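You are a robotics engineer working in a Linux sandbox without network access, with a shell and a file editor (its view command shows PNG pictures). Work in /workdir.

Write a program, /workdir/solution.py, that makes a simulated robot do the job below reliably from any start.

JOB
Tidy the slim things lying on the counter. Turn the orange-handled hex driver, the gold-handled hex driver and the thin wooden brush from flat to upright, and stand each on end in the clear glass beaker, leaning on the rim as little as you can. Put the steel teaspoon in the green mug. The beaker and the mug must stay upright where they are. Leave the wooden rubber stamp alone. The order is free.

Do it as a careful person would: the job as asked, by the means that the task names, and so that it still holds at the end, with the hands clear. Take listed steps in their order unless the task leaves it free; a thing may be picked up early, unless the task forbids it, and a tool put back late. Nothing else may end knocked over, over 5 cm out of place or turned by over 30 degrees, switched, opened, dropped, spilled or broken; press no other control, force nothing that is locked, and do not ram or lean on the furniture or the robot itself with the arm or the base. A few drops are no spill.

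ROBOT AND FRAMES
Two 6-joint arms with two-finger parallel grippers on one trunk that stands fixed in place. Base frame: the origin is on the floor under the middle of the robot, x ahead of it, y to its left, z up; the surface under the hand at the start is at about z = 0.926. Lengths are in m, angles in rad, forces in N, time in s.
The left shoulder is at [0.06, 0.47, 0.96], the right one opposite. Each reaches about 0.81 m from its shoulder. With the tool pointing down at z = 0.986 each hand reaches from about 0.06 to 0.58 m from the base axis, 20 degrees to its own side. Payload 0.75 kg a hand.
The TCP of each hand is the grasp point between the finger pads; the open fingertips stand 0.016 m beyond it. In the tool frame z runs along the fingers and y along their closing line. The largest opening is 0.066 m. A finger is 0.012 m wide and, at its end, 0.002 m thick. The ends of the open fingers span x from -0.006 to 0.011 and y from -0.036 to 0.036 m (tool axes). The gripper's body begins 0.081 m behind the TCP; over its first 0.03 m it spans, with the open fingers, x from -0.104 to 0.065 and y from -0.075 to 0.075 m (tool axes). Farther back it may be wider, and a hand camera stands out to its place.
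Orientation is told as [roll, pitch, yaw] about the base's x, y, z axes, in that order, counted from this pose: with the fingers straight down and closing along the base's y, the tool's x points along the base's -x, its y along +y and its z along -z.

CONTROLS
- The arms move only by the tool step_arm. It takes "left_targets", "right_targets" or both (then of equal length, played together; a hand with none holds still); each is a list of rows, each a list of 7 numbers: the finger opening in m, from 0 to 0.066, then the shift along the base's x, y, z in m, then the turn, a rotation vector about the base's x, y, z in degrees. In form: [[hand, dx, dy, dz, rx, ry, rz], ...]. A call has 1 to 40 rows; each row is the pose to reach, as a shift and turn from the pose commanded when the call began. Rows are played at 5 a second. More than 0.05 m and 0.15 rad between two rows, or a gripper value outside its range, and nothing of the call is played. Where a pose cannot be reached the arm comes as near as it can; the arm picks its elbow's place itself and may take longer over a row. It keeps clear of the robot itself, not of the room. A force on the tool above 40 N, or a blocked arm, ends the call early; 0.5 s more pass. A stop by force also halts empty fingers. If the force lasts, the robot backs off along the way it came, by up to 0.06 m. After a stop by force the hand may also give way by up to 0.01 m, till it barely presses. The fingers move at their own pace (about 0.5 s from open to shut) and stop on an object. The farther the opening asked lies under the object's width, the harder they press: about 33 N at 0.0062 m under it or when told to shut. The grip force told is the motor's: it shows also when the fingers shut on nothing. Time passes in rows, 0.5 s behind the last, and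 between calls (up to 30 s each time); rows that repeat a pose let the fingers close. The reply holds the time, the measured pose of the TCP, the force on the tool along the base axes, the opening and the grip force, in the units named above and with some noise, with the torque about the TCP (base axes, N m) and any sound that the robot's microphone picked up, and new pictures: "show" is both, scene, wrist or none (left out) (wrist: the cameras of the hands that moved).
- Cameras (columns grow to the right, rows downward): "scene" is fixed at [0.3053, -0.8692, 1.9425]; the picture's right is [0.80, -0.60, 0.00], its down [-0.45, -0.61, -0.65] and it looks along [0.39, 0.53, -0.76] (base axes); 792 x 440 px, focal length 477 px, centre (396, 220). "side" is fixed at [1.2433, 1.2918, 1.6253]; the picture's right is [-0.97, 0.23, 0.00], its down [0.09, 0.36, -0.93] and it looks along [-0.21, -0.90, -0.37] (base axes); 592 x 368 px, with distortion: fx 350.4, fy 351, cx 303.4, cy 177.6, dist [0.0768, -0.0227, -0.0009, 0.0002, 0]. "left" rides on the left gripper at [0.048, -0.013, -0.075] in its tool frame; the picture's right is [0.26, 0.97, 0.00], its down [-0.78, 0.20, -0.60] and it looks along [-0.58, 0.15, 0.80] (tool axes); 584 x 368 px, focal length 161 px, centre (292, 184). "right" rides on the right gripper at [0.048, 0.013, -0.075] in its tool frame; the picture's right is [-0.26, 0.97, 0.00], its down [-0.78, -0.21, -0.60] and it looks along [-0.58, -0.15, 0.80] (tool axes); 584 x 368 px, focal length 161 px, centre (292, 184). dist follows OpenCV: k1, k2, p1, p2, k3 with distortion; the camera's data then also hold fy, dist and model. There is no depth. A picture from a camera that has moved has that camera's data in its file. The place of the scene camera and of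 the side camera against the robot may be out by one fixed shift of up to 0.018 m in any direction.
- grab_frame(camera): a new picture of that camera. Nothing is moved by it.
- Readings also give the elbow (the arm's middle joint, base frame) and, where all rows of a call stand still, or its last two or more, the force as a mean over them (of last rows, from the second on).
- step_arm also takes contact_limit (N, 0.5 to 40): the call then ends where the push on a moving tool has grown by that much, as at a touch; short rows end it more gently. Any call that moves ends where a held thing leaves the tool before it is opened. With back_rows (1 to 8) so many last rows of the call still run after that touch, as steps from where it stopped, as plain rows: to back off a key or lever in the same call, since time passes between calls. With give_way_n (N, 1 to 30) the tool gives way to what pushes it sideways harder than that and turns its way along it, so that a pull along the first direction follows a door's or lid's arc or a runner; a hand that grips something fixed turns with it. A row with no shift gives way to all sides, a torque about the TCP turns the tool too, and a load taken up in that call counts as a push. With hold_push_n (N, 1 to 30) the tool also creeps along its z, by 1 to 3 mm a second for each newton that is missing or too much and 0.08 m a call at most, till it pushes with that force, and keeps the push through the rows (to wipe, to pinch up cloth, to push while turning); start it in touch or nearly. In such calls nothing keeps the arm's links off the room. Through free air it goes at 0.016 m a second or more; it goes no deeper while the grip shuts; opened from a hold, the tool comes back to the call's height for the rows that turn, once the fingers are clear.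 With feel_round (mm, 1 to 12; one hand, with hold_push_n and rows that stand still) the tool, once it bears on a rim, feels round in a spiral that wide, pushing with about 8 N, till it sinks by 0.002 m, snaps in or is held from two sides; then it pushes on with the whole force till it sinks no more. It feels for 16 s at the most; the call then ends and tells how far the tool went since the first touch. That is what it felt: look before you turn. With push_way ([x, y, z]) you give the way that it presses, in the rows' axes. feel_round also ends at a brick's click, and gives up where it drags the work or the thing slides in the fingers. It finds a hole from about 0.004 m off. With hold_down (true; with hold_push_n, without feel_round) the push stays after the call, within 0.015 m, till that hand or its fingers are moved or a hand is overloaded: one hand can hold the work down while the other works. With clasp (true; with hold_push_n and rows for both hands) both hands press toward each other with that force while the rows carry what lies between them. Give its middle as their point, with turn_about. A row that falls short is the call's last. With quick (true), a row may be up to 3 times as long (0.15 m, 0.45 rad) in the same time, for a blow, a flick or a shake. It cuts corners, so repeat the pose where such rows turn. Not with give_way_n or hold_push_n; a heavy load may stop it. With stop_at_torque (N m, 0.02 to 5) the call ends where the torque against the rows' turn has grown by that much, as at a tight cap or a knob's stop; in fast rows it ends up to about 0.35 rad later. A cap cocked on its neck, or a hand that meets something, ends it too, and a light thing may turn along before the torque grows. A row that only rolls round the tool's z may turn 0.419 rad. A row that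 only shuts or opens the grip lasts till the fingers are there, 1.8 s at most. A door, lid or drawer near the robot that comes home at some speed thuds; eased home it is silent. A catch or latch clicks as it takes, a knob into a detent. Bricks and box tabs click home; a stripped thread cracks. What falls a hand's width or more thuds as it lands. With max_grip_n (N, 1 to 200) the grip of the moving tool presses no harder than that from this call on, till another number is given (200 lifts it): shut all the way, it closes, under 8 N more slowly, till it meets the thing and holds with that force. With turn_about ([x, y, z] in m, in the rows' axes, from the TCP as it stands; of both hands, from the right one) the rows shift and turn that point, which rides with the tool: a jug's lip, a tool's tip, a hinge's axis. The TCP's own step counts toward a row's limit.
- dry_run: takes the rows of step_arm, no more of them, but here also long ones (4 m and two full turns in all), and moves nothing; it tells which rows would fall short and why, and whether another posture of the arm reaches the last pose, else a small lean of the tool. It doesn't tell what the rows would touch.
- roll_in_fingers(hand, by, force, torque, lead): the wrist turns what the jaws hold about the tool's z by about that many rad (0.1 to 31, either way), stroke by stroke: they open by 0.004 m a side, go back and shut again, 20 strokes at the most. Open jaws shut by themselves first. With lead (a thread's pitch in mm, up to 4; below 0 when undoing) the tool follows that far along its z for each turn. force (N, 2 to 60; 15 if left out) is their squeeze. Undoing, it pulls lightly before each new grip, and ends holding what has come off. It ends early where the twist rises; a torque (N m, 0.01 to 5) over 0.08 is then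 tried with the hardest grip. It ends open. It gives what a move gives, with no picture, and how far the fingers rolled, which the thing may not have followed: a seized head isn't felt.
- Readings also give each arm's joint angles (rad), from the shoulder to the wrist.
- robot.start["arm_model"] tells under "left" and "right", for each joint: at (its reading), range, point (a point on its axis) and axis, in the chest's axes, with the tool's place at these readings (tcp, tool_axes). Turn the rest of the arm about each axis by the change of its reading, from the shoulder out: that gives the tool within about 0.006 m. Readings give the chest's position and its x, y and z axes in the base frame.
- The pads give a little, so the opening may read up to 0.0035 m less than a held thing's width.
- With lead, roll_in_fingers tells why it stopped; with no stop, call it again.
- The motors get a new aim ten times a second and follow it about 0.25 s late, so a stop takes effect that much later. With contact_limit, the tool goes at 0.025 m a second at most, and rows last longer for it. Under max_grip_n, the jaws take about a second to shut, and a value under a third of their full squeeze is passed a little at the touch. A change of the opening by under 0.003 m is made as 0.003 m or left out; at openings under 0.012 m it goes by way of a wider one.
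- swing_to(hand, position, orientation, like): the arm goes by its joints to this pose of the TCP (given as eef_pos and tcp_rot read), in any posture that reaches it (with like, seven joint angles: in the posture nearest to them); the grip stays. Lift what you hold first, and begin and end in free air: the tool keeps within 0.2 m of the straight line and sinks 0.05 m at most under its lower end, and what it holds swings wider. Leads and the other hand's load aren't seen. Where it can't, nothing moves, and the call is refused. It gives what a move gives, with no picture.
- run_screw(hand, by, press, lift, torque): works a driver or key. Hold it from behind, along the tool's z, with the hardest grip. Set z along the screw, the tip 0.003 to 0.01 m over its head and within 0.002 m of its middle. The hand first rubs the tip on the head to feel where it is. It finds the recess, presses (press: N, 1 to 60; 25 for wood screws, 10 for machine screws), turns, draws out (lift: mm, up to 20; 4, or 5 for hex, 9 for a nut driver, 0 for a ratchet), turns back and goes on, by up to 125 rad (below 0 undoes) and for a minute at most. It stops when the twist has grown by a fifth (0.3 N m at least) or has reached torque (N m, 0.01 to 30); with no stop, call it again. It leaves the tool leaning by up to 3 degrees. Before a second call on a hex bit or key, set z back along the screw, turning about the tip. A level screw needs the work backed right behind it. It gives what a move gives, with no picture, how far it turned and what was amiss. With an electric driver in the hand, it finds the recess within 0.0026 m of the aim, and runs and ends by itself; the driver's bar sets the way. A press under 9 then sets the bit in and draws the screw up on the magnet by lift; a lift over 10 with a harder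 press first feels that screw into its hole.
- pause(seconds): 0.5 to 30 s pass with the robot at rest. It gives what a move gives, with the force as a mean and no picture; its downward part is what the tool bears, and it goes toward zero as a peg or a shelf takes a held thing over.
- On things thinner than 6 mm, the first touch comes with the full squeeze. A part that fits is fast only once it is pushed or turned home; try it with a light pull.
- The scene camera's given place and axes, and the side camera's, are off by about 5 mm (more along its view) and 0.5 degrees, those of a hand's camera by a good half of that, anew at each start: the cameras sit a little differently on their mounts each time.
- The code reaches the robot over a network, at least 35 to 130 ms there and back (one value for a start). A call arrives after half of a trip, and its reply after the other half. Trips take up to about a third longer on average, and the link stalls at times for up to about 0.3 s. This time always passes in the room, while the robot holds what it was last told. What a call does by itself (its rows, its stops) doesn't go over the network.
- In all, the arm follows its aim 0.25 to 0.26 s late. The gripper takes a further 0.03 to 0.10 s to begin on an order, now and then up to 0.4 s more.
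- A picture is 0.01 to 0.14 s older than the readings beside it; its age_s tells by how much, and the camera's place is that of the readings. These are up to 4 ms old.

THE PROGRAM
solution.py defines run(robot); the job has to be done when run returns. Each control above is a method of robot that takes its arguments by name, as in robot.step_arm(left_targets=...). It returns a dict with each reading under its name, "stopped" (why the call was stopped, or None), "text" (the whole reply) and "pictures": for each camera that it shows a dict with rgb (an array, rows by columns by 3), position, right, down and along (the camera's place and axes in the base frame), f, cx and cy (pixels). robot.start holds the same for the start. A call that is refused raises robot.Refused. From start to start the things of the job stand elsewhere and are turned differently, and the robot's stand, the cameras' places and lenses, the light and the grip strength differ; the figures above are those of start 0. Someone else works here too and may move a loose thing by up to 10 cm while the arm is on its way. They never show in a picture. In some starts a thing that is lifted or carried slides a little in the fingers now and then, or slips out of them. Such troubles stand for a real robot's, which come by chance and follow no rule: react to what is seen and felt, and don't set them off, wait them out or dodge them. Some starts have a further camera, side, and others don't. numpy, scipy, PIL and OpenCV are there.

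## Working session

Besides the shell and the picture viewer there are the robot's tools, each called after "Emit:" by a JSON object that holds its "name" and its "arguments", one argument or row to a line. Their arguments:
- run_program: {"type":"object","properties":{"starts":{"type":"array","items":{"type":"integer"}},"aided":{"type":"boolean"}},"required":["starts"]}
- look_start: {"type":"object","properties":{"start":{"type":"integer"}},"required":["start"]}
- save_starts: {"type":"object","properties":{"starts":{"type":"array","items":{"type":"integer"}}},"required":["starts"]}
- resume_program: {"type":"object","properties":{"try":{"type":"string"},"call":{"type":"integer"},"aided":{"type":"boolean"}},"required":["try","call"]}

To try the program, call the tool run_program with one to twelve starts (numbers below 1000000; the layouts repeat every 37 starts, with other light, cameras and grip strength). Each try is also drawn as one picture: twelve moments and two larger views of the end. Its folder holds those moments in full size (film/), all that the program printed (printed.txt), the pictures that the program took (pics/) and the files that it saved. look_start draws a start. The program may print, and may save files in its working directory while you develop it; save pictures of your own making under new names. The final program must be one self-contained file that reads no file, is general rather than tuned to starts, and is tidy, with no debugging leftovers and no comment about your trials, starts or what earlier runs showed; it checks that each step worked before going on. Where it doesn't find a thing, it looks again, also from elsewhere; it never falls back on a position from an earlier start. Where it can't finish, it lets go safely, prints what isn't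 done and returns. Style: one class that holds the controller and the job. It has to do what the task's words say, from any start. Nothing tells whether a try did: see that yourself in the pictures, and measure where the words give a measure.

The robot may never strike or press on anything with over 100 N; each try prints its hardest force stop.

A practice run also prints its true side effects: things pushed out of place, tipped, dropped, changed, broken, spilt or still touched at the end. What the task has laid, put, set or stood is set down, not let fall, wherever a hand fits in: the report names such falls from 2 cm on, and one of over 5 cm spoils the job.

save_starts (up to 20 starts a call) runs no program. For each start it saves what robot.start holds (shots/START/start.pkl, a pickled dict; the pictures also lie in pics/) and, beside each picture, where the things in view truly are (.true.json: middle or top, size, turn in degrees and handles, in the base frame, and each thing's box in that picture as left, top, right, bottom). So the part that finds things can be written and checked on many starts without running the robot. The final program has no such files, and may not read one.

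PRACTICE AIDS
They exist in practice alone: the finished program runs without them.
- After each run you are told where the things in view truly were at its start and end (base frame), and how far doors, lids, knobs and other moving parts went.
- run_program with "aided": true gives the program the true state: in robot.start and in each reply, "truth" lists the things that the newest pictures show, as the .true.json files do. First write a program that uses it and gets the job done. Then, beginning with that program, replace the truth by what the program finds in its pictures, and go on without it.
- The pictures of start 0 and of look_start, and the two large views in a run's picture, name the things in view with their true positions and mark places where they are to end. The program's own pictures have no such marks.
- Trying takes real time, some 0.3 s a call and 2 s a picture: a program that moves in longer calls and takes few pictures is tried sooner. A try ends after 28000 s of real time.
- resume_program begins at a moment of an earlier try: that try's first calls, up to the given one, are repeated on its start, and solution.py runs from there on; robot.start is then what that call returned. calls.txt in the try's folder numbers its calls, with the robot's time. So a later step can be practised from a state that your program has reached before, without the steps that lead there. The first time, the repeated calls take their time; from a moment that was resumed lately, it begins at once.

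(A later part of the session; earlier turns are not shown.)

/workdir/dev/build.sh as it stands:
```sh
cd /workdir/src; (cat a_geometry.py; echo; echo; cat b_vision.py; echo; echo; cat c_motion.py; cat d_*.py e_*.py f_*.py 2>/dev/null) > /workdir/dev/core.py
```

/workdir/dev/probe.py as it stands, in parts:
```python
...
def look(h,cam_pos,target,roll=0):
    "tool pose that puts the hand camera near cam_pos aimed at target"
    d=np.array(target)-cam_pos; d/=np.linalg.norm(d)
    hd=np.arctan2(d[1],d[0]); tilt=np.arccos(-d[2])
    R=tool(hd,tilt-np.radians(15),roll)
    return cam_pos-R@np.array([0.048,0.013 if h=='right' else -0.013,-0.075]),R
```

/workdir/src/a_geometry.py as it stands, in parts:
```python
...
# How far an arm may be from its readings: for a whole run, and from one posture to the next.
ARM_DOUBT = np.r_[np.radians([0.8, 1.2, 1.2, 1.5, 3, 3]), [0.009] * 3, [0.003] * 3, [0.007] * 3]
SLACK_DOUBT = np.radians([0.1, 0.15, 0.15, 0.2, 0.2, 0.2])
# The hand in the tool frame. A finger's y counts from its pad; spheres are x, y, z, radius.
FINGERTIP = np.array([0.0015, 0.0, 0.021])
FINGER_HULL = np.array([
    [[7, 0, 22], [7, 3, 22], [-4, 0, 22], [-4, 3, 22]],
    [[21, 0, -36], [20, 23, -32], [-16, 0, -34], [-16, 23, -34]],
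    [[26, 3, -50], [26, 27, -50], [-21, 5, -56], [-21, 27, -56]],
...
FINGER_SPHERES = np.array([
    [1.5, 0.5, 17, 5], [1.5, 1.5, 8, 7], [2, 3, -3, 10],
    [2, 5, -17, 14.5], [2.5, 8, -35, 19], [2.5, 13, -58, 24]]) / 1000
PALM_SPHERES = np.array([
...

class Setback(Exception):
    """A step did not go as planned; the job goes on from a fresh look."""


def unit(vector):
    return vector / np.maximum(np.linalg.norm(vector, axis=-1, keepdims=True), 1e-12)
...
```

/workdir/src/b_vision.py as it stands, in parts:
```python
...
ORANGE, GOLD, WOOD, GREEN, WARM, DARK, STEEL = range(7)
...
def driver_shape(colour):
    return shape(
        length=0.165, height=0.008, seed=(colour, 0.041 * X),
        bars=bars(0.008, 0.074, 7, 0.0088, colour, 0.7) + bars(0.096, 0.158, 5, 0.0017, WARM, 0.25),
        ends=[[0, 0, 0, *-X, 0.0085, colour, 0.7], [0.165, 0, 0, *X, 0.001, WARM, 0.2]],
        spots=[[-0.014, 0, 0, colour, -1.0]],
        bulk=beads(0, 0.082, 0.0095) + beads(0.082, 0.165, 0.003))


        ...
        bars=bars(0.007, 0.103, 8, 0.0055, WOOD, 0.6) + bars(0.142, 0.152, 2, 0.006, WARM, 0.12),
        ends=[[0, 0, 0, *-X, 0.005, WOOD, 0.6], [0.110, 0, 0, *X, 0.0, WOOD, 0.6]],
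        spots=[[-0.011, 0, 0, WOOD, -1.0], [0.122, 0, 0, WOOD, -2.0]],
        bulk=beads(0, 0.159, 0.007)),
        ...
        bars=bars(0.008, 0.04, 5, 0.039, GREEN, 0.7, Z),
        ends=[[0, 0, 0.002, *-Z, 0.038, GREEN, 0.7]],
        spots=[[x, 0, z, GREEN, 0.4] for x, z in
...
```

```bash
cd /workdir; cat src/c_motion.py
```

```text
class Tidier:
    """Controls both arms and does the job."""

    def __init__(self, robot):
        self.robot = robot
        self.reply = robot.start
        self.random = np.random.default_rng(0)
        self.arms = {hand: self.new_arm(hand) for hand in OTHER}
        self.things = {name: Record(name=name, shape=shape, state='lost', pose=None)
                       for name, shape in SHAPES.items()}
        self.surveyed = False
        self.middle = np.array([0.55, -0.05, COUNTER])

    # Readings and calibration

    def new_arm(self, hand):
        picture = self.robot.start['pictures'][hand]
        tcp, axes = forward(hand, self.joints(hand))[:2]
        camera = self.given_camera(picture)
        mount = Record(eye=axes.T @ (camera.eye - tcp), axes=axes.T @ camera.axes,
                       focal=camera.focal, centre=camera.centre)
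        return Record(mount=mount, size=picture['rgb'].shape[:2], error=np.zeros(15),
                      command=None, opening=WIDE, load=None)

    @staticmethod
    def given_camera(picture):
        axes = np.array([picture['right'], picture['down'], picture['along']]).T
        return Record(eye=np.array(picture['position']),
                      axes=Rotation.from_matrix(axes).as_matrix(), focal=picture['f'],
                      centre=np.array([picture['cx'], picture['cy']]) - 0.5)

    def joints(self, hand):
        return np.delete(self.reply[hand + '_joint angles'], 2) * JOINT_SIGN[hand]

    def width(self, hand):
        return self.reply[hand + '_grip_width']

    def frames(self, hand, joints, error=None):
        """True TCP, tool axes, elbow and wrist at these readings.

        An arm's error is six joint offsets, a shift of its base and its camera's shift and turn.
        """
        error = self.arms[hand].error if error is None else error
        tcp, axes, elbow, wrist = forward(hand, joints + error[..., :6])
        shift = error[..., 6:9]
        return tcp + shift, axes, elbow + shift, wrist + shift

    def tool(self, hand):
        return self.frames(hand, self.joints(hand))[:2]

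    def solve(self, hand, tcp, axes):
        """The readings at which the tool is truly at this pose."""
        error = self.arms[hand].error
        return inverse(hand, tcp - error[6:9], axes) - error[:6]

    def camera(self, hand, joints, mount=None, error=None):
        mount = mount or self.arms[hand].mount
        error = self.arms[hand].error if error is None else error
        tcp, axes = self.frames(hand, joints, error)[:2]
        return Record(eye=tcp + apply(axes, mount.eye + error[..., 9:12]),
                      axes=axes @ twist(error[..., 12:15]) @ mount.axes,
                      focal=mount.focal, centre=mount.centre)

    # Room for the arms

    def spheres(self, hand, joints, opening):
        """Centres and radii of spheres that cover the arm, fingertips first."""
        fingers = np.repeat(FINGER_SPHERES + [0, opening / 2, 0, 0], 2, axis=0)
        fingers[::2, 1] *= -1
        local = np.r_[fingers, PALM_SPHERES]
        tcp, axes, elbow, wrist = (np.expand_dims(part, joints.ndim - 1)
                                   for part in self.frames(hand, joints))
        share = np.linspace(0, 0.83, 6)[:, None]
        centres = np.concatenate([tcp + apply(axes, local[:, :3]), elbow + share * (wrist - elbow),
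                                  elbow + share[1:4] * (SHOULDER[hand] - elbow)], axis=-2)
        return centres, np.r_[local[:, 3], np.full(9, 0.04)]

    def posts(self, ignore=()):
        """What stands or lies on the counter as upright cylinders: x, y, radius, top."""
        posts = [np.array([[0.0, 0.0, 0.16, 2.0]])]
        for thing in self.things.values():
            if thing.name in ignore or thing.state == 'held':
                continue
            if thing.state != 'lost':
                centres = placed(thing.pose, thing.shape.bulk[:, :3])
                radii, rise = thing.shape.bulk[:, 3:].T
                posts.append(np.c_[centres[:, :2], radii, centres[:, 2] + rise])
            elif not thing.shape.length and not self.surveyed:
                posts.append(np.array([[20.28, 0.0, 20.0, COUNTER + 0.12]]))
        return np.concatenate(posts)

    def gaps(self, centres, radii, ignore=()):
        """Each sphere's distance from the things on the counter."""
        posts = self.posts(ignore).astype(np.float32)
        centres = centres.astype(np.float32)[..., None, :]
        beside = np.hypot(centres[..., 0] - posts[:, 0], centres[..., 1] - posts[:, 1]) - posts[:, 2]
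        above = centres[..., 2] - posts[:, 3]
        distance = np.where((beside > 0) & (above > 0), np.hypot(beside, above),
                            np.maximum(beside, above))
        return distance.min(axis=-1) - radii

    def clearance(self, hand, joints, opening, ignore=(), tips_down=False, alone=False):
        """The arm's distance from the counter, the things on it and, with spare, the other arm."""
        centres, radii = self.spheres(hand, joints, opening)
        heights = (centres[..., 2] - radii - COUNTER)[..., TIP_SPHERES if tips_down else 0:]
        gap = np.minimum(self.gaps(centres, radii, ignore).min(axis=-1), heights.min(axis=-1))
        if alone:
            return gap
        others, other_radii = self.body(OTHER[hand])
        apart = np.linalg.norm(centres[..., None, :] - others, axis=-1) - other_radii
        return np.minimum(gap, (apart.min(axis=-1) - radii).min(axis=-1) - 0.02)

    def load_spheres(self, hand, joints):
        tcp, axes = (np.expand_dims(part, joints.ndim - 1) for part in self.frames(hand, joints)[:2])
        load = self.arms[hand].load
        bulk = load.thing.shape.bulk
        return tcp + apply(axes, placed(load.pose, bulk[:, :3])), bulk[:, 3]

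    def body(self, hand):
        """Spheres that cover an arm as it stands, with what it holds."""
        parts = [self.spheres(hand, self.joints(hand), self.width(hand))]
        if self.arms[hand].load:
            parts.append(self.load_spheres(hand, self.joints(hand)))
        return [np.concatenate(part) for part in zip(*parts)]

    def free_room(self, hand, joints):
        """The clearance of the arm and of its load, which is to stay over the counter."""
        gap = self.clearance(hand, joints, self.width(hand))
        if self.arms[hand].load:
            centres, radii = self.load_spheres(hand, joints)
            others, other_radii = self.body(OTHER[hand])
            apart = np.linalg.norm(centres[..., None, :] - others, axis=-1) - other_radii
            gaps = np.minimum(self.gaps(centres, radii), apart.min(axis=-1) - radii)
            gaps = np.minimum(gaps, centres[..., 2] - radii - COUNTER)
            gap = np.minimum(np.minimum(gap, gaps.min(axis=-1)), centres[..., 0].mean(-1) - 0.33)
        return gap

    def route(self, hand, goal):
        """The shortest of many joint paths to the goal that keeps clear of everything."""
        start = self.joints(hand)
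        ends = self.free_room(hand, np.array([start, goal])) - 0.002
        count = 400
        shares = np.sort(self.random.uniform(-0.1, 1.1, (count, 2, 1)), axis=1).clip(0, 1)
        detours = self.random.normal([0, -0.15, -0.1, 0, 0, 0], [0.2, 0.2, 0.2, 0.3, 0.3, 0.3],
                                     (count, 2, 6)) * np.linspace(0, 2, count)[:, None, None]
        vias = np.clip(start + shares * (goal - start) + detours, np.minimum(JOINT_LOW, start),
                       np.maximum(JOINT_HIGH, start))
        paths = [np.array([start, *pair, goal]) for pair in vias]
        paths.sort(key=lambda path: np.linalg.norm(np.diff(path, axis=0) * [3, 3, 2, 1, 1, 0.5],
                                                   axis=1).sum())
        for margin in (0.03, 0.012):
            for path in paths:
                joints, along = resample(path, 0.035)
                needed = np.minimum(margin, np.minimum(ends[0] + 0.03 * along,
                                                       ends[1] + 0.03 * along[::-1]))
                if (joint_room(joints).min() > min(joint_room(start), 0) - 0.03
                        and (self.free_room(hand, joints[::4]) > needed[::4]).all()
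                        and (self.free_room(hand, joints) > needed).all()):
                    return path
        raise Setback(f'no free way for the {hand} arm')

    # Moving

    def synchronise(self, hand):
        """Give the arm a known command that leaves it where it stands."""
        joints = self.joints(hand)
        command = joints - np.mean(friction_lag(joints), axis=0)
        tcp, axes = forward(hand, command)[:2]
        angles = Rotation.from_matrix(axes @ TOOL_DOWN).as_euler('xyz')
        self.reply = self.robot.swing_to(hand=hand, position=tcp.tolist(),
                                         orientation=angles.tolist())
        self.arms[hand].command = command

    def send(self, hand, commands):
        """Play joint commands as rows of step_arm."""
        arm = self.arms[hand]
        for first in range(0, len(commands), 40):
            chunk = np.array(commands[first:first + 40])
            tcp, axes = forward(hand, np.r_[[arm.command], chunk])[:2]
            rows = np.c_[np.full(len(chunk), arm.opening), tcp[1:] - tcp[0],
                         np.degrees(rotation_vector(axes[1:] @ axes[0].T))]
            self.reply = self.robot.step_arm(**{hand + '_targets': rows.tolist()})
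            arm.command = chunk[-1]
            if self.reply['stopped']:
                arm.command = None
                raise Setback(f"the {hand} arm stopped: {self.reply['stopped']}")

    def follow(self, hand, path):
        """Pass through these joint angles, one a row, leading each joint by its friction."""
        arm = self.arms[hand]
        if arm.command is None:
            self.synchronise(hand)
        previous, commands = self.joints(hand), [arm.command]
        lag = previous - arm.command
        for joints in path:
            rising, falling = friction_lag(joints)
            if len(path) == 1:
                rising, falling = np.minimum(rising, lag), np.maximum(falling, lag)
            step = joints - previous
            lag = np.where(step > 5e-4, rising, np.where(step < -5e-4, falling, lag))
            previous = np.where(np.abs(step) > 5e-4, joints, previous)
            tcp, axes = forward(hand, np.array([commands[-1], joints - lag]))[:2]
            rows = int(max(np.linalg.norm(tcp[1] - tcp[0]) / 0.046,
                           np.linalg.norm(rotation_vector(axes[1] @ axes[0].T)) / 0.138)) + 1
            commands.extend(np.linspace(commands[-1], joints - lag, rows + 1)[1:])
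        self.send(hand, commands[1:] + commands[-1:])

    def travel(self, hand, goal):
        """Go to these joint angles through free air, starting and ending gently."""
        joints = resample(self.route(hand, goal), 0.01)[0]
        tcp, axes = forward(hand, joints)[:2]
        turns = np.linalg.norm(rotation_vector(axes[1:] @ transposed(axes[:-1])), axis=1)
        rows = np.maximum(np.linalg.norm(np.diff(tcp, axis=0), axis=1) / 0.035, turns / 0.125)
        rows = np.maximum(rows, np.abs(np.diff(joints, axis=0)).max(axis=1) / 0.15)
        along = np.r_[0, np.cumsum(rows)] * (1.5 if self.arms[hand].load else 1)
        count = int(along[-1]) + 3
        speed = np.minimum(np.minimum(np.arange(count) + 1, count - np.arange(count)), 3)
        stations = np.cumsum(speed) / speed.sum() * along[-1]
        self.follow(hand, np.stack([np.interp(stations, along, column) for column in joints.T], 1))

    def glide(self, hand, tcp, axes=None, step=0.008, settle=False):
        """Move the tool along a straight line; to settle is to correct what is left of the way."""
        start, start_axes = self.tool(hand)
        swing = np.zeros(3) if axes is None else rotation_vector(axes @ start_axes.T)
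        rows = int(max(np.linalg.norm(tcp - start) / step, np.linalg.norm(swing) / 0.05)) + 2
        share = np.linspace(0, 1, rows + 1)[1:, None]
        path = self.solve(hand, start + share * (tcp - start), twist(share * swing) @ start_axes)
        if joint_room(path).min() < -0.06 or np.abs(np.diff(path, axis=0)).max() > 0.4:
            raise Setback(f'the {hand} arm cannot follow the line')
        self.follow(hand, path)
        if settle:
            self.follow(hand, path[-1:])

    def grip(self, hand, opening):
        arm = self.arms[hand]
        if arm.command is None:
            self.synchronise(hand)
        arm.opening = opening
        self.send(hand, [arm.command] * 2)

    def rest(self, hand):
        if np.abs(self.joints(hand) - REST).max() > 0.1:
            self.travel(hand, REST)

    # Choosing where to look from

    def finger_mask(self, hand, opening, grow):
        """The pixels of a hand's camera that its own fingers cover."""
        arm = self.arms[hand]
        mask = np.zeros(arm.size, np.uint8)
        for side in (1, -1):
            pixels = project(arm.mount, (FINGER_HULL + [0, opening / 2, 0]) * [1, side, 1])[0]
            for section in range(len(pixels) - 1):
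                corners = pixels[section:section + 2].reshape(-1, 2).astype(np.int32)
                cv2.fillConvexPoly(mask, cv2.convexHull(corners), 1)
        mask[-25:] = 1
        return cv2.dilate(mask, np.ones((2 * grow + 1,) * 2, np.uint8)) > 0

    def blockers(self, hand, ignore=()):
        """Spheres that cover what may hide things from a hand's camera."""
        parts = [self.body(OTHER[hand])]
        for thing in self.things.values():
            if thing.state in ('standing', 'done') and thing.name not in ('beaker', *ignore):
                parts.append((placed(thing.pose, thing.shape.cover[:, :3]), thing.shape.cover[:, 3]))
        return [np.concatenate(part) for part in zip(*parts)]

    def viewpoint(self, hand, targets, merit, ignore=(), border=15):
        """Joint angles with the best merit(joints, rays, seen) for looking at the targets."""
        hidden = self.finger_mask(hand, self.width(hand), border + 5)
        hidden[:border] = hidden[:, :border] = hidden[:, -border:] = True
        centres, radii = self.blockers(hand, ignore)
        bearing = heading(targets.mean(axis=0) - SHOULDER[hand])
        joints = self.random.uniform([bearing - 0.8, -0.7, 0.5, -2.0, 0.35, -2.7],
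                                     [bearing + 0.8, 1.1, 2.3, 2.0, 1.9, 2.7], (8000, 6))
        for spread in (0.25, 0.12, 0.05):
            joints = joints[joint_room(joints) > 0.1]
            camera = self.camera(hand, joints[:, None])
            rays = targets - camera.eye
            seen = ~look_up(hidden, *project(camera, targets), True)
            value = np.where(camera.eye[:, 0, 2] > COUNTER + 0.1, merit(joints, rays, seen), -9)
            best = np.argsort(-value)[:300]
            joints, rays, seen = joints[best], rays[best], seen[best]
            towards = centres - camera.eye[best]
            nearest = unit(rays) @ transposed(towards)
            missed = dot(towards, towards)[:, None] - nearest ** 2 > radii ** 2
            seen &= (missed | (nearest < 0)).all(axis=-1)
            value = merit(joints, rays, seen) - 100 * ramp(self.free_room(hand, joints), 0.04, 0)
            joints = joints[np.argsort(-value)[:20]]
            best = joints[0]
            joints = np.r_[joints, np.repeat(joints, 60, 0) + self.random.normal(0, spread, (1200, 6))]
        if self.free_room(hand, best) < 0.025:
            raise Setback(f'no room for the {hand} hand to look')
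        return best
```

```bash
cd /workdir; cat src/d_look.py; cat solution.py; cat dev/mock.py; cat dev/off.py; cat dev/t3.py
```

```text
    # Seeing

    def snapshot(self, hand):
        """Take a picture with a hand's camera and work out its colour maps."""
        picture = self.robot.grab_frame(camera=hand)['pictures'][hand]
        joints = self.joints(hand)
        tcp, axes = forward(hand, joints)[:2]
        given = self.given_camera(picture)
        mount = Record(eye=axes.T @ (given.eye - tcp), axes=axes.T @ given.axes,
                       focal=given.focal, centre=given.centre)
        view = Record(hand=hand, joints=joints, mount=mount, marks={},
                      camera=self.camera(hand, joints, mount))
        hidden = self.finger_mask(hand, self.width(hand), 5)
        hidden[[0, -1]] = hidden[:, [0, -1]] = True
        hidden |= self.outline(view, *self.spheres(OTHER[hand], self.joints(OTHER[hand]),
                                                   self.width(OTHER[hand])))
        pixels = np.argwhere(~hidden)[::7]
        ground = back_project(view.camera, pixels[:, ::-1], COUNTER)
        work = np.linalg.norm((ground[:, :2] - self.middle[:2]) * [1.5, 1], axis=1)
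        nearest = np.argsort(np.nan_to_num(work, nan=9))[:max((work < 0.4).sum(), 800)]
        view.maps = colour_maps(picture['rgb'], tuple(pixels[nearest].T))
        plain = (view.maps[WARM] < 0.08) & (view.maps[STEEL] < 0.6) & ~hidden
        share = [cv2.blur(mask.astype(np.float32), (61, 61)) for mask in (plain, ~hidden)]
        view.near_plain = share[0] > 0.35 * share[1]
        view.maps[:, hidden] = np.nan
        return view

    @staticmethod
    def outline(view, centres, radii):
        """The pixels of a view that these spheres cover."""
        mask = np.zeros(np.rint(2 * view.camera.centre[::-1] + 1).astype(int), np.uint8)
        for centre, radius in zip(centres, radii):
            sight = unit(centre - view.camera.eye)
            side = unit(np.cross(sight, view.camera.axes[:, 1]))
            pixels, depth = project(view.camera, centre + radius * (
                RING[:, :1] * side + RING[:, 1:2] * np.cross(sight, side)))
            if depth.min() > 0.01:
                cv2.fillConvexPoly(mask, cv2.convexHull(pixels.astype(np.int32)), 1)
        return mask > 0

    def match(self, thing, views, tolerance):
        """Mark a thing in those views that agree, within an angle, on where it is."""
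        shape, slim, finds = thing.shape, thing.shape.length > 0, []
        centre, radius = (self.middle, 0.8) if thing.pose is None else (middle(thing), 0.6 * tolerance)
        for view in views:
            view.marks.pop(thing.name, None)
            poses = candidates(view, shape, centre, radius)
            if thing.pose is not None:
                poses = np.r_[poses, [thing.pose]]
            if len(poses):
                loose = [0.004, 0.004, 0.03 * tolerance, 0, 0.3 * tolerance * slim, 0.05 * slim]
                pose, like, seen = climb([view], shape, poses, loose, shape.length / 2, self.random)
                if like > 0.5 and seen > 0.45:
                    finds.append((view, pose, like * seen))
        if not finds:
            return
        poses = np.array([pose for _, pose, _ in finds])
        eyes = np.array([view.camera.eye for view, _, _ in finds])
        anchor = shape.length / 2 * X + shape.seed[1][2] * Z
        rays = unit(placed(poses, anchor[None])[:, 0] - eyes)
        points = eyes + rays * ((COUNTER + shape.height + anchor[2] - eyes[:, 2]) / rays[:, 2])[:, None]
        agree = dot(unit(points[:, None] - eyes), rays) > np.cos(tolerance)
        if slim:
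            agree &= poses[:, :3, 0] @ poses[:, :3, 0].T > np.cos(0.1 + 2.5 * tolerance)
        best = np.argmax(agree @ [weight for _, _, weight in finds])
        if agree[best].sum() < 2:
            return
        for (view, pose, _), agrees in zip(finds, agree[best]):
            if agrees:
                spread = [0.01, 0.01, 0.1 * tolerance, 0.3 * tolerance, tolerance, 0.1 * slim]
                view.marks[thing.name] = fit([view], shape, pose, spread, shape.length / 2)[1][0]
        angle = heading(poses[best, :3, 0])
        thing.pose = resting(shape, np.r_[(points[best] - anchor[0] * level(angle))[:2], angle])

    def adjust(self, views):
        """Fit both arms' errors and the places of the marked things to all marks at once."""
        things = [thing for thing in self.things.values() if any(thing.name in v.marks for v in views)]
        places = np.array([[*thing.pose[:2, 3], heading(thing.pose[:3, 0])] for thing in things])
        first_slack = 30 + places.size
        freedom = [[1, 1, 1e-4 if thing.shape.round else 1] for thing in things]
        doubt = np.r_[ARM_DOUBT, ARM_DOUBT, np.ravel(freedom), np.tile(SLACK_DOUBT, len(views))]
        expected = np.r_[np.zeros(30), places.ravel(), np.zeros(6 * len(views))]
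        values = np.r_[self.arms['left'].error, self.arms['right'].error, expected[30:]]
        steps = 1e-5 * np.eye(19, 18, -1)
        for scale in (30, 15, 8, 4, 2, 1, 1, 1, 1):
            normal, gradient = np.diag(doubt ** -2.0), (values - expected) / doubt ** 2
            for number, view in enumerate(views):
                arm = 15 * (view.hand == 'right') + np.arange(15)
                slack = first_slack + 6 * number + np.arange(6)
                camera = self.camera(view.hand, view.joints + values[slack], view.mount,
                                     values[arm] + steps[:, None, :15])
                for index, thing in enumerate(things):
                    marks = view.marks.get(thing.name, np.zeros((0, 8)))
                    place = 30 + 3 * index + np.arange(3)
                    poses = resting(thing.shape, values[place] + steps[:, 15:])
                    residual = misfit(camera, placed(poses, marks[:, :3]), marks)
                    slope = (residual[1:] - residual[0]) / 1e-5
                    slope, columns = np.r_[slope, slope[:6]], np.r_[arm, place, slack]
                    weighted = 0.5 * slope * trust(residual[0] / scale)
                    normal[np.ix_(columns, columns)] += weighted @ slope.T
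                    gradient[columns] += weighted @ residual[0]
            values -= np.linalg.solve(normal, gradient)
        self.arms['left'].error, self.arms['right'].error = values[:15], values[15:30]
        for thing, place in zip(things, values[30:first_slack].reshape(-1, 3)):
            thing.pose = resting(thing.shape, place)
        for view, slack in zip(views, values[first_slack:].reshape(-1, 6)):
            view.camera = self.camera(view.hand, view.joints + slack, view.mount)
            view.slack = slack
        self.cov = np.linalg.inv(normal)

    def calibrate(self, views, tolerances):
        for tolerance in tolerances:
            for name in RODS + ('beaker',) * (tolerance < 0.1):
                self.match(self.things[name], views, tolerance)
            self.adjust(views)

    def find(self, thing, views, centre, radius):
        """The likeliest pose of a thing on the counter, its likeness and its share seen."""
        shape, poses = thing.shape, []
        for view in views:
            suggested = candidates(view, shape, centre, radius)
            if len(suggested):
                like, seen = likeness([view], shape, suggested)
                poses.extend(suggested[np.argsort(-like * seen ** 0.5)[:400 // len(views)]])
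        if not poses:
            return None, 0, 0
        spread = np.array([0.004, 0.004, 0, 0, 0, 0.05 if shape.length else 0.3])
        pose, like, seen = climb(views, shape, np.array(poses), spread, shape.length / 2, self.random)
        if len(shape.bars):
            pose = fit(views, shape, pose, spread * [1, 1, 0, 0, 0, shape.length > 0],
                       shape.length / 2)[0]
        return pose, like, seen
import sys,pickle; sys.path.insert(0,'/workdir/dev')
from core0 import *
def run(robot):
    s=Tidier(robot); s.surveyed=False; log=[]; truth={}
    def snap(h,tag):
        r=robot.grab_frame(camera=h)
        for t in r.get('truth',[]): truth[(t['name'],tuple(t['centre']))]=t
        log.append(dict(hand=h,tag=tag,pic=r['pictures'][h],reply={k:v for k,v in s.reply.items() if k!='pictures'},truth=r.get('truth')))
    for t in robot.start['truth']: truth[(t['name'],tuple(t['centre']))]=t
    for h in OTHER: s.grip(h,AJAR); s.rest(h)
    gx,gy=combinations(np.linspace(0.35,0.78,6),np.linspace(-0.75,0.55,14)); grid=np.c_[gx,gy,np.full(len(gx),COUNTER)]
    w=np.ones(len(grid)); past={h:[] for h in OTHER}
    def quality(rays,seen,near):
        d=np.linalg.norm(rays,axis=-1); return seen*np.minimum(1,near/d)**2*ramp(-rays[...,2]/d,0.3,0.7)
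    def novelty(h,q):
        return np.min([np.linalg.norm((q-p)*[2,1.5,1.5,1,1.5,0.6],axis=-1) for p in past[h]]+[np.full(len(q),2.0)],axis=0)
    for h in OTHER:
        for i in range(3):
            q=s.viewpoint(h,grid,lambda q,rays,seen:(quality(rays,seen,0.4)*w).sum(-1)/w.sum()*(1+0.2*novelty(h,q)),border=25)
            s.travel(h,q); snap(h,'blind'); past[h].append(q)
            cam=s.camera(h,q); w*=1-0.6*quality(grid-cam.eye,~look_up(s.finger_mask(h,AJAR,25),*project(cam,grid),True),0.4)
        s.rest(h)
    P=[]
    for t in truth.values():
        if t['name'] in('hex driver','lacquer brush','teaspoon','lab beaker'): P.append(t['centre'])
    P=np.array(P); P=np.r_[P+[0.04,0,0],P-[0.04,0,0]]
    for h in OTHER:
        for i in range(4):
            q=s.viewpoint(h,P,lambda q,rays,seen:quality(rays,seen,0.33).mean(-1)*(0.2+novelty(h,q)))
            s.travel(h,q); snap(h,'cal'); past[h].append(q)
        s.grip(h,WIDE); snap(h,'wide'); s.grip(h,AJAR)
        s.rest(h)
    pickle.dump(dict(log=log,truth=list(truth.values()),start=robot.start),open('log.pkl','wb'))
import sys,pickle,json,glob; sys.path.insert(0,'/workdir/dev')
import numpy as np, kin
from scipy.spatial.transform import Rotation as Rot
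def truth_of(start):
    T={}
    for f in glob.glob(f'/workdir/shots/{start}/pics/*.true.json'):
        for t in json.load(open(f))['things']: T[(t['name'],tuple(t['centre']))]=t
    return list(T.values())
class Mock:
    class Refused(Exception): pass
    def __init__(s,start):
        s.start=pickle.load(open(f'/workdir/shots/{start}/start.pkl','rb')); s.start['truth']=truth_of(start)
        s.rep=dict(s.start); s.cmd={h:kin.readpose(s.rep,h) for h in kin.SH}; s.rows=0; s.calls=0
    def setq(s,h,p,R):
        q0=kin.readq(s.rep,h); so=kin.ik(h,p,R); assert so,('unreachable',h,p)
        c=min(so,key=lambda q:np.abs(q-q0).sum()); sn=np.sin(c[1]+kin.OFF)
        lo,hi=np.array([-2,-1.5+9.5*sn,-1,-2,-2,-3])/1e3,np.array([2,31+26*sn,14,3,7,3])/1e3
        q=np.clip(q0,c+lo,c+hi); s.rep[h+'_joint angles']=list(np.insert(q*kin.SG[h],2,0))
    def swing_to(s,hand,position,orientation,like=None):
        s.cmd[hand]=(np.array(position),kin.rpy2R(orientation)); s.setq(hand,*s.cmd[hand]); return dict(s.rep)
    def step_arm(s,**k):
        s.calls+=1
        for h in kin.SH:
            if h+'_targets' in k:
                p0,R0=s.cmd[h]; rows=k[h+'_targets']; assert 1<=len(rows)<=40
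                for r in rows:
                    p,R=p0+r[1:4],Rot.from_rotvec(np.radians(r[4:])).as_matrix()@R0
                    assert np.linalg.norm(p-s.cmd[h][0])<0.05 and Rot.from_matrix(R@s.cmd[h][1].T).magnitude()<0.15
                    s.cmd[h]=(p,R); s.setq(h,p,R); s.rep[h+'_grip_width']=r[0]; s.rows+=1
        return dict(s.rep)
    def grab_frame(s,camera): return dict(pictures={camera:s.start['pictures'][camera]},truth=[])
    def pause(s,seconds): return dict(s.rep)
if __name__=='__main__':
    import runpy,os,time; os.makedirs('/tmp/mock',exist_ok=True); os.chdir('/tmp/mock')
    for n in sys.argv[1:]:
        m=Mock(int(n)); t=time.time(); runpy.run_path('/workdir/solution.py')['run'](m); print(m.calls,m.rows,time.time()-t)
import sys,pickle,glob,time; sys.path.insert(0,'/workdir/dev')
from core import *
class Fake:
    def __init__(s,D): s.start=D['start']; s.cur=None
    def grab_frame(s,camera): return dict(pictures={camera:s.cur['pic']})
def load(f):
    D=pickle.load(open(f,'rb')); r=Fake(D); s=Tidier(r); V=[]
    for l in D['log']:
        r.cur=l; s.reply=l['reply']; v=s.snapshot(l['hand']); v.rgb=l['pic']['rgb']; v.tag=l['tag']; v.width=s.width(l['hand']); V.append(v)
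    return s,V,truths(D['truth'])
def truths(T):
    out={}
    for t in T:
        C=np.array(t['centre']); y=np.radians(t['yaw']); n=t['name']
        if n=='hex driver': out['d%d'%sum(k[0]=='d' for k in out)]=np.r_[(C-0.0825*level(y+np.pi/2))[:2],y+np.pi/2]
        if n=='lacquer brush': out['brush']=np.r_[(C-0.0795*level(y))[:2],y]
        if n=='teaspoon': out['spoon']=np.r_[(C+0.07*level(y))[:2],y+np.pi]
        if n=='lab beaker': out['beaker']=np.r_[(C-0.002*level(y))[:2],y]
        if n=='mug': out['mug']=np.r_[(C-0.019*level(y))[:2],y]
        if 'stamp' in n: out['stamp']=np.r_[C[:2],y]
    return out
def err(name,pose,T):
    p=np.r_[pose[:2,3],heading(pose[:3,0])]; ks=[k for k in T if k==name or ('driver' in name and k[0]=='d')]
    if not ks: return np.full(3,np.nan)
    e=min((p-T[k] for k in ks),key=lambda e:np.hypot(*e[:2])); e[2]=(e[2]+np.pi)%(2*np.pi)-np.pi
    if name=='beaker': e[2]=0
    if name=='stamp': e[2]=(e[2]+np.pi/2)%np.pi-np.pi/2
    return e*[1000,1000,57.3]
def draw(v,items,marks=(),scale=2):
    im=cv2.resize((255*(v.rgb[...,::-1]/255.)**0.75).astype(np.uint8),None,fx=scale,fy=scale,interpolation=cv2.INTER_CUBIC)
    P=lambda u:tuple(np.int32((u+0.5)*scale*16))
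    for name,pose,txt in items:
        sh=SHAPES[name]; pts=np.r_[sh.bars[:,:3],sh.spots[sh.spots[:,4]>0,:3],sh.ends[:,:3]]; u,d=project(v.camera,placed(pose,pts))
        for p in u[d>0.02]: cv2.circle(im,P(p),20,(255,0,0),-1,cv2.LINE_AA,4)
        if d[0]>0.02 and txt: cv2.putText(im,txt,tuple(np.int32(np.clip(u[0]*scale,0,2000))+[5,12]),0,0.45,(0,255,255),1)
    for m in marks:
        for r in m:
            t=np.array([-r[6],r[5]])*1.5; cv2.line(im,P(r[3:5]-t),P(r[3:5]+t),(0,255,0),1,cv2.LINE_AA,4)
    return im
def sheet(ims,out,cols=3):
    while len(ims)%cols: ims.append(np.zeros_like(ims[0]))
    cv2.imwrite(out,np.vstack([np.hstack(ims[i:i+cols]) for i in range(0,len(ims),cols)]))
from off import *
np.set_printoptions(suppress=True,linewidth=200)
for f in sorted(glob.glob('runs/01[12]_*/log.pkl')):
    if len(sys.argv)>1 and f.split('start')[1][:-8] not in sys.argv[1:]: continue
    t=time.time(); s,V,T=load(f); W=[v for v in V if v.tag!='wide']
    s.calibrate(W[:6],[0.17]); s.calibrate(W,[0.17,0.06,0.025]); out=[]
    for n,th in s.things.items():
        p,l,se=s.find(th,W,s.middle,0.8); th.pose=p; out.append(f"{n[:3]} {l:.2f} {err(n,p,T).round(0).astype(int).tolist() if n in T or 'dri' in n else p[:2,3].round(2)}")
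    r=np.concatenate([misfit(v.camera,placed(s.things[n].pose,m[:,:3]),m) for v in W for n,m in v.marks.items()])
    print(f[14:-8],'%.0fs'%(time.time()-t),'med %.2f'%np.median(abs(r)),''.join(str(len(v.marks)) for v in W),' '.join(out))
    for h in OTHER if len(sys.argv)>1 else []: e=s.arms[h].error; print('    ',h[0],np.degrees(e[:6]).round(1),(e[6:12]*1e3).round(1),np.degrees(e[12:]).round(1),flush=True)
    pickle.dump(({h:s.arms[h].error for h in OTHER},{n:t.pose for n,t in s.things.items()},[v.camera for v in V],[getattr(v,'slack',None) for v in V]),open(f[:-7]+'cal.pkl','wb'))
```

View /workdir/start0/pics/000_scene.png

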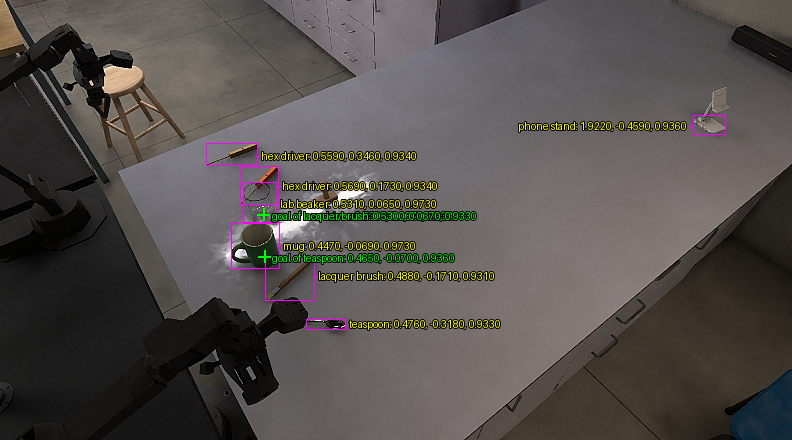

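```bash
cd /workdir; cat dev/t7.py; cat dev/t5.py; ls runs; cat shots/0/pics/000_scene.true.json | head -c 2500; cat dev/probe.py | head -80
```

```text
from off import *
from scipy.optimize import least_squares
np.set_printoptions(suppress=True,linewidth=200)
G0=np.array([[20,23,-32],[7,1.5,22],[-4,1.5,22],[-16,0,-34]])/1000.
ST=[(1,0,s) for s in (.07,.15,.25,.35)]+[(1,2,s) for s in (.3,.5,.7)]+[(2,3,s) for s in (.07,.15,.25,.35)]
def pts(G,w,side):
    P=(G+[0,w/2,0])*[1,side,1]; return np.array([P[a]+s*(P[b]-P[a]) for a,b,s in ST]),np.array([P[b]-P[a] for a,b,s in ST]),P.mean(0)
data=[]
for f in sorted(glob.glob('runs/01[12]_*/log.pkl')):
    s,V,T=load(f); E,_=pickle.load(open(f[:-7]+'true.pkl','rb'))
    for h in OTHER:
        e=E[h]; m=s.arms[h].mount; Vs=[]
        for v in V:
            if v.hand!=h: continue
            g=cv2.GaussianBlur(v.rgb.astype(np.float32).mean(2),(0,0),0.6); v.maps=(1-np.minimum(g/np.percentile(g[:130],75),1.2))[None].copy(); v.camera=m; Vs.append(v)
        st=s.robot.start; g=cv2.GaussianBlur(st['pictures'][h]['rgb'].astype(np.float32).mean(2),(0,0),0.6)
        Vs.append(Record(maps=(1-np.minimum(g/np.percentile(g[:130],75),1.2))[None].copy(),camera=m,width=st[h+'_grip_width']))
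        t=np.zeros(3)
        for reach in (12,6,3,2):
            M=[]
            for v in Vs:
                for side in (1,-1):
                    P,Tn,c=pts(G0,v.width,side); out=unit(np.cross(Tn,P-m.eye)); out*=np.sign(dot(out,P-c))[:,None]
                    use=np.arange(len(ST)) if v.width>0.04 or side*m.eye[1]<0 else np.arange(4)
                    sh=shape(ends=np.c_[P,out,np.zeros((len(P),2)),np.full(len(P),0.5)][use]); mk=trace(v,sh,frame(t,np.eye(3)),reach)
                    for r in mk: M.append([np.argmin(np.linalg.norm(P-r[:3],axis=1)),side,v.width,*r])
            M=np.array(M); t=least_squares(lambda t:misfit(m,M[:,3:6]+t,M[:,3:]),t,loss='cauchy',x_scale=1e-3,f_scale=reach/2).x
        data.append((m,e,M,t,f[14:-8]+h[0]))
def res(G,m,rv,t,M):
    a=np.array([ST[int(i)] for i in M[:,0]]); P=G[a[:,0].astype(int)]*(1-a[:,2:])+G[a[:,1].astype(int)]*a[:,2:]; P[:,1]=(P[:,1]+M[:,2]/2)*M[:,1]
    return misfit(Record(eye=m.eye+t,axes=twist(rv)@m.axes,focal=m.focal,centre=m.centre),P,M[:,3:])*M[:,-1]/0.4
def F(x):
    G=x[:12].reshape(4,3)/1e3; t=x[12:].reshape(-1,3)/1e3
    return np.concatenate([res(G,m,e[12:],ti,M) for (m,e,M,_,_),ti in zip(data,t)]+[((ti-d[1][9:12])/0.002) for d,ti in zip(data,t)]+[(G-G0).ravel()/0.01])
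o=least_squares(F,np.r_[G0.ravel()*1e3,-np.array([d[3] for d in data]).ravel()*1e3],loss='cauchy')
G=o.x[:12].reshape(4,3); t=o.x[12:].reshape(-1,3); print(G.round(1))
for d,ti in zip(data,t): print(d[4],ti.round(1),(d[1][9:12]*1e3).round(1),'%.2f'%(0.4*np.median(abs(res(G/1e3,d[0],d[1][12:],ti/1e3,d[2])))),end=' | ')
B=np.array([d[1][9:12]*1e3 for d in data]); print('\nmean',t.mean(0).round(1),'sd',t.std(0).round(1),'diff sd',(t-B).std(0).round(1))
from off import *
import core,inspect,textwrap
np.set_printoptions(suppress=True,linewidth=200)
src=textwrap.dedent(inspect.getsource(Tidier.adjust)).replace("[[1, 1, 1e-4 if thing.shape.round else 1] for thing in things]","[[6e-4,6e-4,1e-4 if thing.shape.round else 0.006] for thing in things]")
ns=dict(vars(core)); exec(src,ns); anchored=ns['adjust']
def tplace(n,th,T):
    ks=[k for k in T if k==n or ('driver' in n and k[0]=='d')]; p=min((T[k] for k in ks),key=lambda p:np.linalg.norm(p[:2]-th.pose[:2,3])).copy()
    if n=='beaker': p[2]=0
    return p
if __name__=='__main__':
  acc={}
  for f in sorted(glob.glob('runs/01[12]_*/log.pkl')):
    s,V,T=load(f); W=[v for v in V if v.tag!='wide']; E,P,C,_=pickle.load(open(f[:-7]+'cal.pkl','rb'))
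    for h in OTHER: s.arms[h].error=E[h]
    for v,c in zip(V,C): v.camera=c
    for n in P: s.things[n].pose=P[n]
    s.calibrate(W,[0.025]); E={h:s.arms[h].error.copy() for h in OTHER}
    for n in RODS+('beaker',): s.things[n].pose=resting(SHAPES[n],tplace(n,s.things[n],T))
    anchored(s,W); o=''
    for h in OTHER:
        for tgt,tilt in(([0.52,0.15*np.sign(SHOULDER[h][1]),0.945],0.3),([0.55,0,1.05],1.1)):
            R=turn(Z,heading(tgt-SHOULDER[h]))@turn(Y,-tilt)@TOOL_DOWN; q=s.solve(h,np.array(tgt),R); p,R1=s.frames(h,q,E[h])[:2]
            o+=' %s dz %.1f tilt %.1f'%(h[0],(p[2]-tgt[2])*1e3,np.degrees(np.hypot(*rotation_vector(R1@R.T)[:2])))
    print(f[14:-8],o,flush=True)
    pickle.dump(({h:s.arms[h].error for h in OTHER},[s.camera(v.hand,v.joints+getattr(v,'slack',0),v.mount) for v in V]),open(f[:-7]+'true.pkl','wb'))
    for v in W:
        if 'spoon' in T:
            s.things['spoon'].pose=resting(SHAPES['spoon'],T['spoon']); v.marks['spoon']=trace(v,SHAPES['spoon'],s.things['spoon'].pose,3)
        s.things['mug'].pose=resting(SHAPES['mug'],T['mug']); v.marks['mug']=trace(v,SHAPES['mug'],s.things['mug'].pose,4)
        for n,m in v.marks.items():
            pose=s.things[n].pose
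            if n=='beaker':
                tb=tplace(n,s.things[n],T); yaw=T['beaker'][2]
            r=misfit(v.camera,placed(pose,m[:,:3]),m); J=np.array([(misfit(v.camera,placed(pose,m[:,:3]+1e-4*e),m)-r)/0.1 for e in np.eye(3)]).T
            for row,rr,j in zip(m,r,J):
                if n=='beaker':
                    a=heading(row[:3]); key=(n,int(np.round(((a-yaw+np.pi)%(2*np.pi)-np.pi)/0.52))); j=j@turn(Z,a)
                else:
                    sh=SHAPES[n]; d=np.linalg.norm(sh.bars[:,:3]-row[:3],axis=1); key=(n[-6:],round(row[0]+row[2],3)) if d.min()<1e-6 else (n[-6:],9+np.argmin(np.linalg.norm(sh.ends[:,:3]-row[:3],axis=1)))
                acc.setdefault(key,[]).append(np.r_[rr,j])
  for k in sorted(acc):
    A=np.array(acc[k]); x=np.zeros(3)
    for _ in range(10): r=A[:,0]+A[:,1:]@x; w=trust(r); x=x-np.linalg.solve((A[:,1:].T*w)@A[:,1:]+np.eye(3)*2,(A[:,1:].T*w)@r+2*x)
    print(k,len(A),x.round(1),'med %.2f -> %.2f'%(np.median(abs(A[:,0])),np.median(abs(r))))
003_start0
004_start0
005_start0
005_start10
006_start0
007_start0
007_start1
007_start9
008_start0
009_start0
010_start0
011_start0
011_start22
011_start8
012_start1
012_start10
012_start11
012_start14
012_start18
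012_start20
012_start26
012_start28
012_start3
012_start31
012_start33
012_start5
{"time_s": 0.0, "things": [{"name": "hex driver", "centre": [0.569, 0.173, 0.934], "size": [0.019, 0.165, 0.016], "yaw": 116.0, "tilt": 0, "foot_top_z": [0.926, 0.942], "box": [240, 166, 278, 204]}, {"name": "lab beaker", "centre": [0.531, 0.065, 0.973], "size": [0.075, 0.071, 0.095], "yaw": 107.0, "tilt": 0, "foot_top_z": [0.926, 1.021], "box": [243, 182, 276, 223]}, {"name": "phone stand", "centre": [1.922, -0.459, 0.936], "size": [0.066, 0.085, 0.021], "yaw": 171.0, "tilt": 0, "foot_top_z": [0.926, 0.947], "box": [693, 115, 725, 134]}, {"name": "hex driver", "centre": [0.559, 0.346, 0.934], "size": [0.019, 0.165, 0.016], "yaw": 87.0, "tilt": 0, "foot_top_z": [0.926, 0.942], "box": [206, 143, 257, 165]}, {"name": "lacquer brush", "centre": [0.488, -0.171, 0.931], "size": [0.159, 0.014, 0.011], "yaw": -165.0, "tilt": 0, "foot_top_z": [0.926, 0.937], "handles": [[0.512, -0.165, 0.931]], "box": [265, 256, 314, 300]}, {"name": "teaspoon", "centre": [0.476, -0.318, 0.933], "size": [0.14, 0.029, 0.014], "yaw": -44.0, "tilt": 0, "foot_top_z": [0.926, 0.94], "handles": [[0.462, -0.304, 0.933]], "box": [306, 319, 345, 329]}, {"name": "mug", "centre": [0.447, -0.069, 0.973], "size": [0.116, 0.078, 0.095], "yaw": 177.0, "tilt": 0, "foot_top_z": [0.926, 1.021], "handles": [[0.394, -0.067, 0.981]], "box": [231, 222, 279, 268]}]}import sys; sys.path.insert(0,'/workdir/dev')
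from kin import *
import pickle
class P:
    def __init__(s,robot):
        s.r=robot; s.rep=robot.start; s.open={h:robot.start.get(h+'_grip_width',0.066) for h in SH}; s.open={h:0.066 for h in SH}; s.log=[]
    def call(s,**k):
        s.rep=s.r.step_arm(**k)
        if s.rep['stopped']: print('STOP',s.rep['stopped'])
        return s.rep
    def rows(s,h,poses):
        p0,R_=readpose(s.rep,h)
        return [[s.open[h],*(p-p0),*np.degrees(Rot.from_matrix(R@R_.T).as_rotvec())] for p,R in poses]
    def play(s,h,poses,**k):
        for i in range(0,len(poses),38):
            ch=poses[i:i+38]
            if i==0: base=readpose(s.rep,h)
            rows=[[s.open[h],*map(float,p-base[0]),*map(float,np.degrees(Rot.from_matrix(R@base[1].T).as_rotvec()))] for p,R in ch]
            base=ch[-1]
            s.call(**{h+'_targets':rows},**k)
    def line(s,h,p,R,step=0.02,**k):
        p0,R_=readpose(s.rep,h); rv=Rot.from_matrix(R@R_.T).as_rotvec()
        n=int(max(np.linalg.norm(p-p0)/step,np.linalg.norm(rv)/0.1))+1
        s.play(h,[(p0+(p-p0)*t,Rot.from_rotvec(rv*t).as_matrix()@R_) for t in np.arange(1,n+1)/n],**k)
    def goto(s,h,p,R,fix=True):
        q0=readq(s.rep,h); sols=ik(h,np.array(p),R)
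        if not sols: print('no ik',h,p); return False
        q=min(sols,key=lambda q:np.abs(q-q0).sum()+2*abs(q[3]))
        n=1
        while True:
            ps=[fk(h,q0+(q-q0)*t) for t in np.arange(0,n+1)/n]
            if all(np.linalg.norm(a[0]-b[0])<0.035 and Rot.from_matrix(a[1]@b[1].T).magnitude()<0.12 for a,b in zip(ps,ps[1:])): break
            n+=1
        s.play(h,ps[1:])
        e=s.err(h,p,R)
        if fix: s.line(h,np.array(p),R)
        print(h,'goto',np.round(p,3),'err',e,'->',s.err(h,p,R),'q',readq(s.rep,h),'want',np.round(q,2),'F',s.rep[h+'_wrist_force'])
        return True
    def err(s,h,p,R):
        a,b=readpose(s.rep,h)
        return np.round((a-p)*1000,1).tolist(),np.round(np.degrees(Rot.from_matrix(b@R.T).as_rotvec()),1).tolist()
    def grip(s,h,w,**k):
        s.open[h]=w; s.call(**{h+'_targets':[[w,0,0,0,0,0,0]]*2},**k)
        print(h,'grip',w,s.rep[h+'_grip_width'],s.rep[h+'_grip_force'])
    def snap(s,cam,tag=''):
        r=s.r.grab_frame(camera=cam)
        s.log.append(dict(tag=tag,cam=cam,pic=r['pictures'][cam],rep={k:v for k,v in s.rep.items() if k not in('pictures',)},truth=r.get('truth')))
        pickle.dump(s.log,open('log.pkl','wb'))
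        return r
def tool(heading,tilt,roll=0):
    "heading of lean, tilt from straight down, roll about tool z"
    return rz(heading)@ry(-tilt)@R0@rz(roll)
def head(h,p): return np.arctan2(p[1]-SH[h][1],p[0]-SH[h][0])
def look(h,cam_pos,target,roll=0):
    "tool pose that puts the hand camera near cam_pos aimed at target"
    d=np.array(target)-cam_pos; d/=np.linalg.norm(d)
    hd=np.arctan2(d[1],d[0]); tilt=np.arccos(-d[2])
    R=tool(hd,tilt-np.radians(15),roll)
    return cam_pos-R@np.array([0.048,0.013 if h=='right' else -0.013,-0.075]),R
```

```bash
cd /workdir; cp -r src src_old; python - <<'EOF'
import re
def sub(f,a,b,n=1):
    s=open(f).read(); assert a in s,(f,a); open(f,'w').write(s.replace(a,b) if n==0 else s.replace(a,b,n))
A,B,C,D=['src/'+x for x in('a_geometry.py','b_vision.py','c_motion.py','d_look.py')]
sub(A,'''class Setback(Exception):
    """A step did not go as planned; the job goes on from a fresh look."""


''','')
sub(C,'Setback','RuntimeError',0)
sub(A,"[0.009] * 3, [0.003] * 3, [0.007] * 3]","[0.009] * 3, [0.0008] * 3, [0.007] * 3]")
sub(A,'''FINGERTIP = np.array([0.0015, 0.0, 0.021])
FINGER_HULL = np.array([
    [[7, 0, 22], [7, 3, 22], [-4, 0, 22], [-4, 3, 22]],
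    [[21, 0, -36], [20, 23, -32], [-16, 0, -34], [-16, 23, -34]],''','''FINGERTIP = np.array([0.003, 0.0, 0.017])
FINGER_OUTLINE = np.array([[16.6, 25.1, -31.7], [7.6, 0.5, 17.9],
                           [-1.6, -0.1, 15.0], [-20.3, 5.5, -28.9]]) / 1000
FINGER_HULL = np.array([
    [[8, 0, 18], [8, 2, 18], [-2, 0, 17], [-2, 2, 17]],
    [[21, 0, -36], [18, 25, -32], [-21, 2, -32], [-16, 25, -34]],''')
sub(A,"[1.5, 0.5, 17, 5], [1.5, 1.5, 8, 7], [2, 3, -3, 10],\n    [2, 5, -17, 14.5], [2.5, 8, -35, 19], [2.5, 13, -58, 24]]","[3, 0.5, 13, 5], [2.5, 2, 5, 7.5], [2, 4, -5, 10.5],\n    [1, 7, -18, 15], [1, 10, -36, 20], [2.5, 13, -58, 24]]")
sub(B,"ends=[[0, 0, 0, *-X, 0.0085, colour, 0.7], [0.165, 0, 0, *X, 0.001, WARM, 0.2]]","ends=[[0.0005, 0, 0, *-X, 0.007, colour, 0.7], [0.164, 0, 0, *X, 0.001, WARM, 0.2]]")
sub(B,"[0.110, 0, 0, *X, 0.0, WOOD, 0.6]","[0.114, 0, 0, *X, 0.0, WOOD, 0.6]")
sub(B,"[0.122, 0, 0, WOOD, -2.0]","[0.125, 0, 0, WOOD, -2.0]")
sub(B,"ends=[[0, 0, 0.002, *-Z, 0.038, GREEN, 0.7]]","ends=[[0, 0, 0.004, *-Z, 0.038, GREEN, 0.7]]")
EOF
grep -n "spoon" -A8 src/b_vision.py | head -20; ls runs/010_start0 runs/009_start0/pics runs/008_start0/pics | head -60; cat dev/mont.py
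```

```text
78:    'spoon': shape(
79-        length=0.14, height=0.007, seed=(STEEL, 0.022 * X),
80-        bars=(bars(0.012, 0.03, 4, 0.0135, STEEL, 0.45, thickness=0.004)
81-              + bars(0.055, 0.085, 3, 0.0025, STEEL, 0.45, thickness=0.0015)
82-              + bars(0.1, 0.132, 4, 0.004, STEEL, 0.5, thickness=0.0015)),
83-        ends=[[0, 0, 0, *-X, 0.0, STEEL, 0.45], [0.14, 0, 0, *X, 0.0, STEEL, 0.45]],
84-        spots=[[-0.01, 0, 0, STEEL, -1.0], [0.149, 0, 0, STEEL, -1.0]],
85-        bulk=beads(0, 0.055, 0.015) + beads(0.05, 0.14, 0.006)),
86-    'beaker': shape(
runs/008_start0/pics:
000_left.json
000_left.png
000_right.json
000_right.png
000_scene.json
000_scene.png
000_side.json
000_side.png
011_left.json
011_left.png
018_left.json
018_left.png
020_left.json
020_left.png
024_left.json
024_left.png
028_left.json
028_left.png
029_right.json
029_right.png
033_right.json
033_right.png
035_right.json
035_right.png
037_right.json
037_right.png
039_right.json
039_right.png
041_right.json
041_right.png
044_right.json
044_right.png
046_right.json
046_right.png
050_right.json
050_right.png
058_left.json
058_left.png
065_left.json
065_left.png
067_left.json
067_left.png

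runs/009_start0/pics:
000_left.json
000_left.png
000_right.json
000_right.png
000_scene.json
000_scene.png
000_side.json
000_side.png
010_right.json
010_right.png
017_right.json
017_right.png
026_right.json
026_right.png
030_right.json
import sys,cv2,glob,numpy as np,os
def mont(files,out,cols=3,scale=1.0,gamma=0.75):
    ims=[]
    for f in files:
        im=cv2.imread(f); im=(255*(im/255.)**gamma).astype(np.uint8)
        im=cv2.resize(im,(int(584*scale),int(368*scale)),interpolation=cv2.INTER_CUBIC)
        cv2.putText(im,os.path.basename(f)[:-4],(4,14),0,0.5,(0,255,255),1); ims.append(im)
    while len(ims)%cols: ims.append(np.zeros_like(ims[0]))
    cv2.imwrite(out,np.vstack([np.hstack(ims[i:i+cols]) for i in range(0,len(ims),cols)]))
if __name__=='__main__':
    mont(sys.argv[3:],sys.argv[1],int(sys.argv[2]))
```

```bash
cd /workdir; P=runs/008_start0/pics; python dev/mont.py dev/a.png 3 $P/018_left.png $P/020_left.png $P/028_left.png $P/033_right.png $P/041_right.png $P/046_right.png
```

```text
(no output)
```

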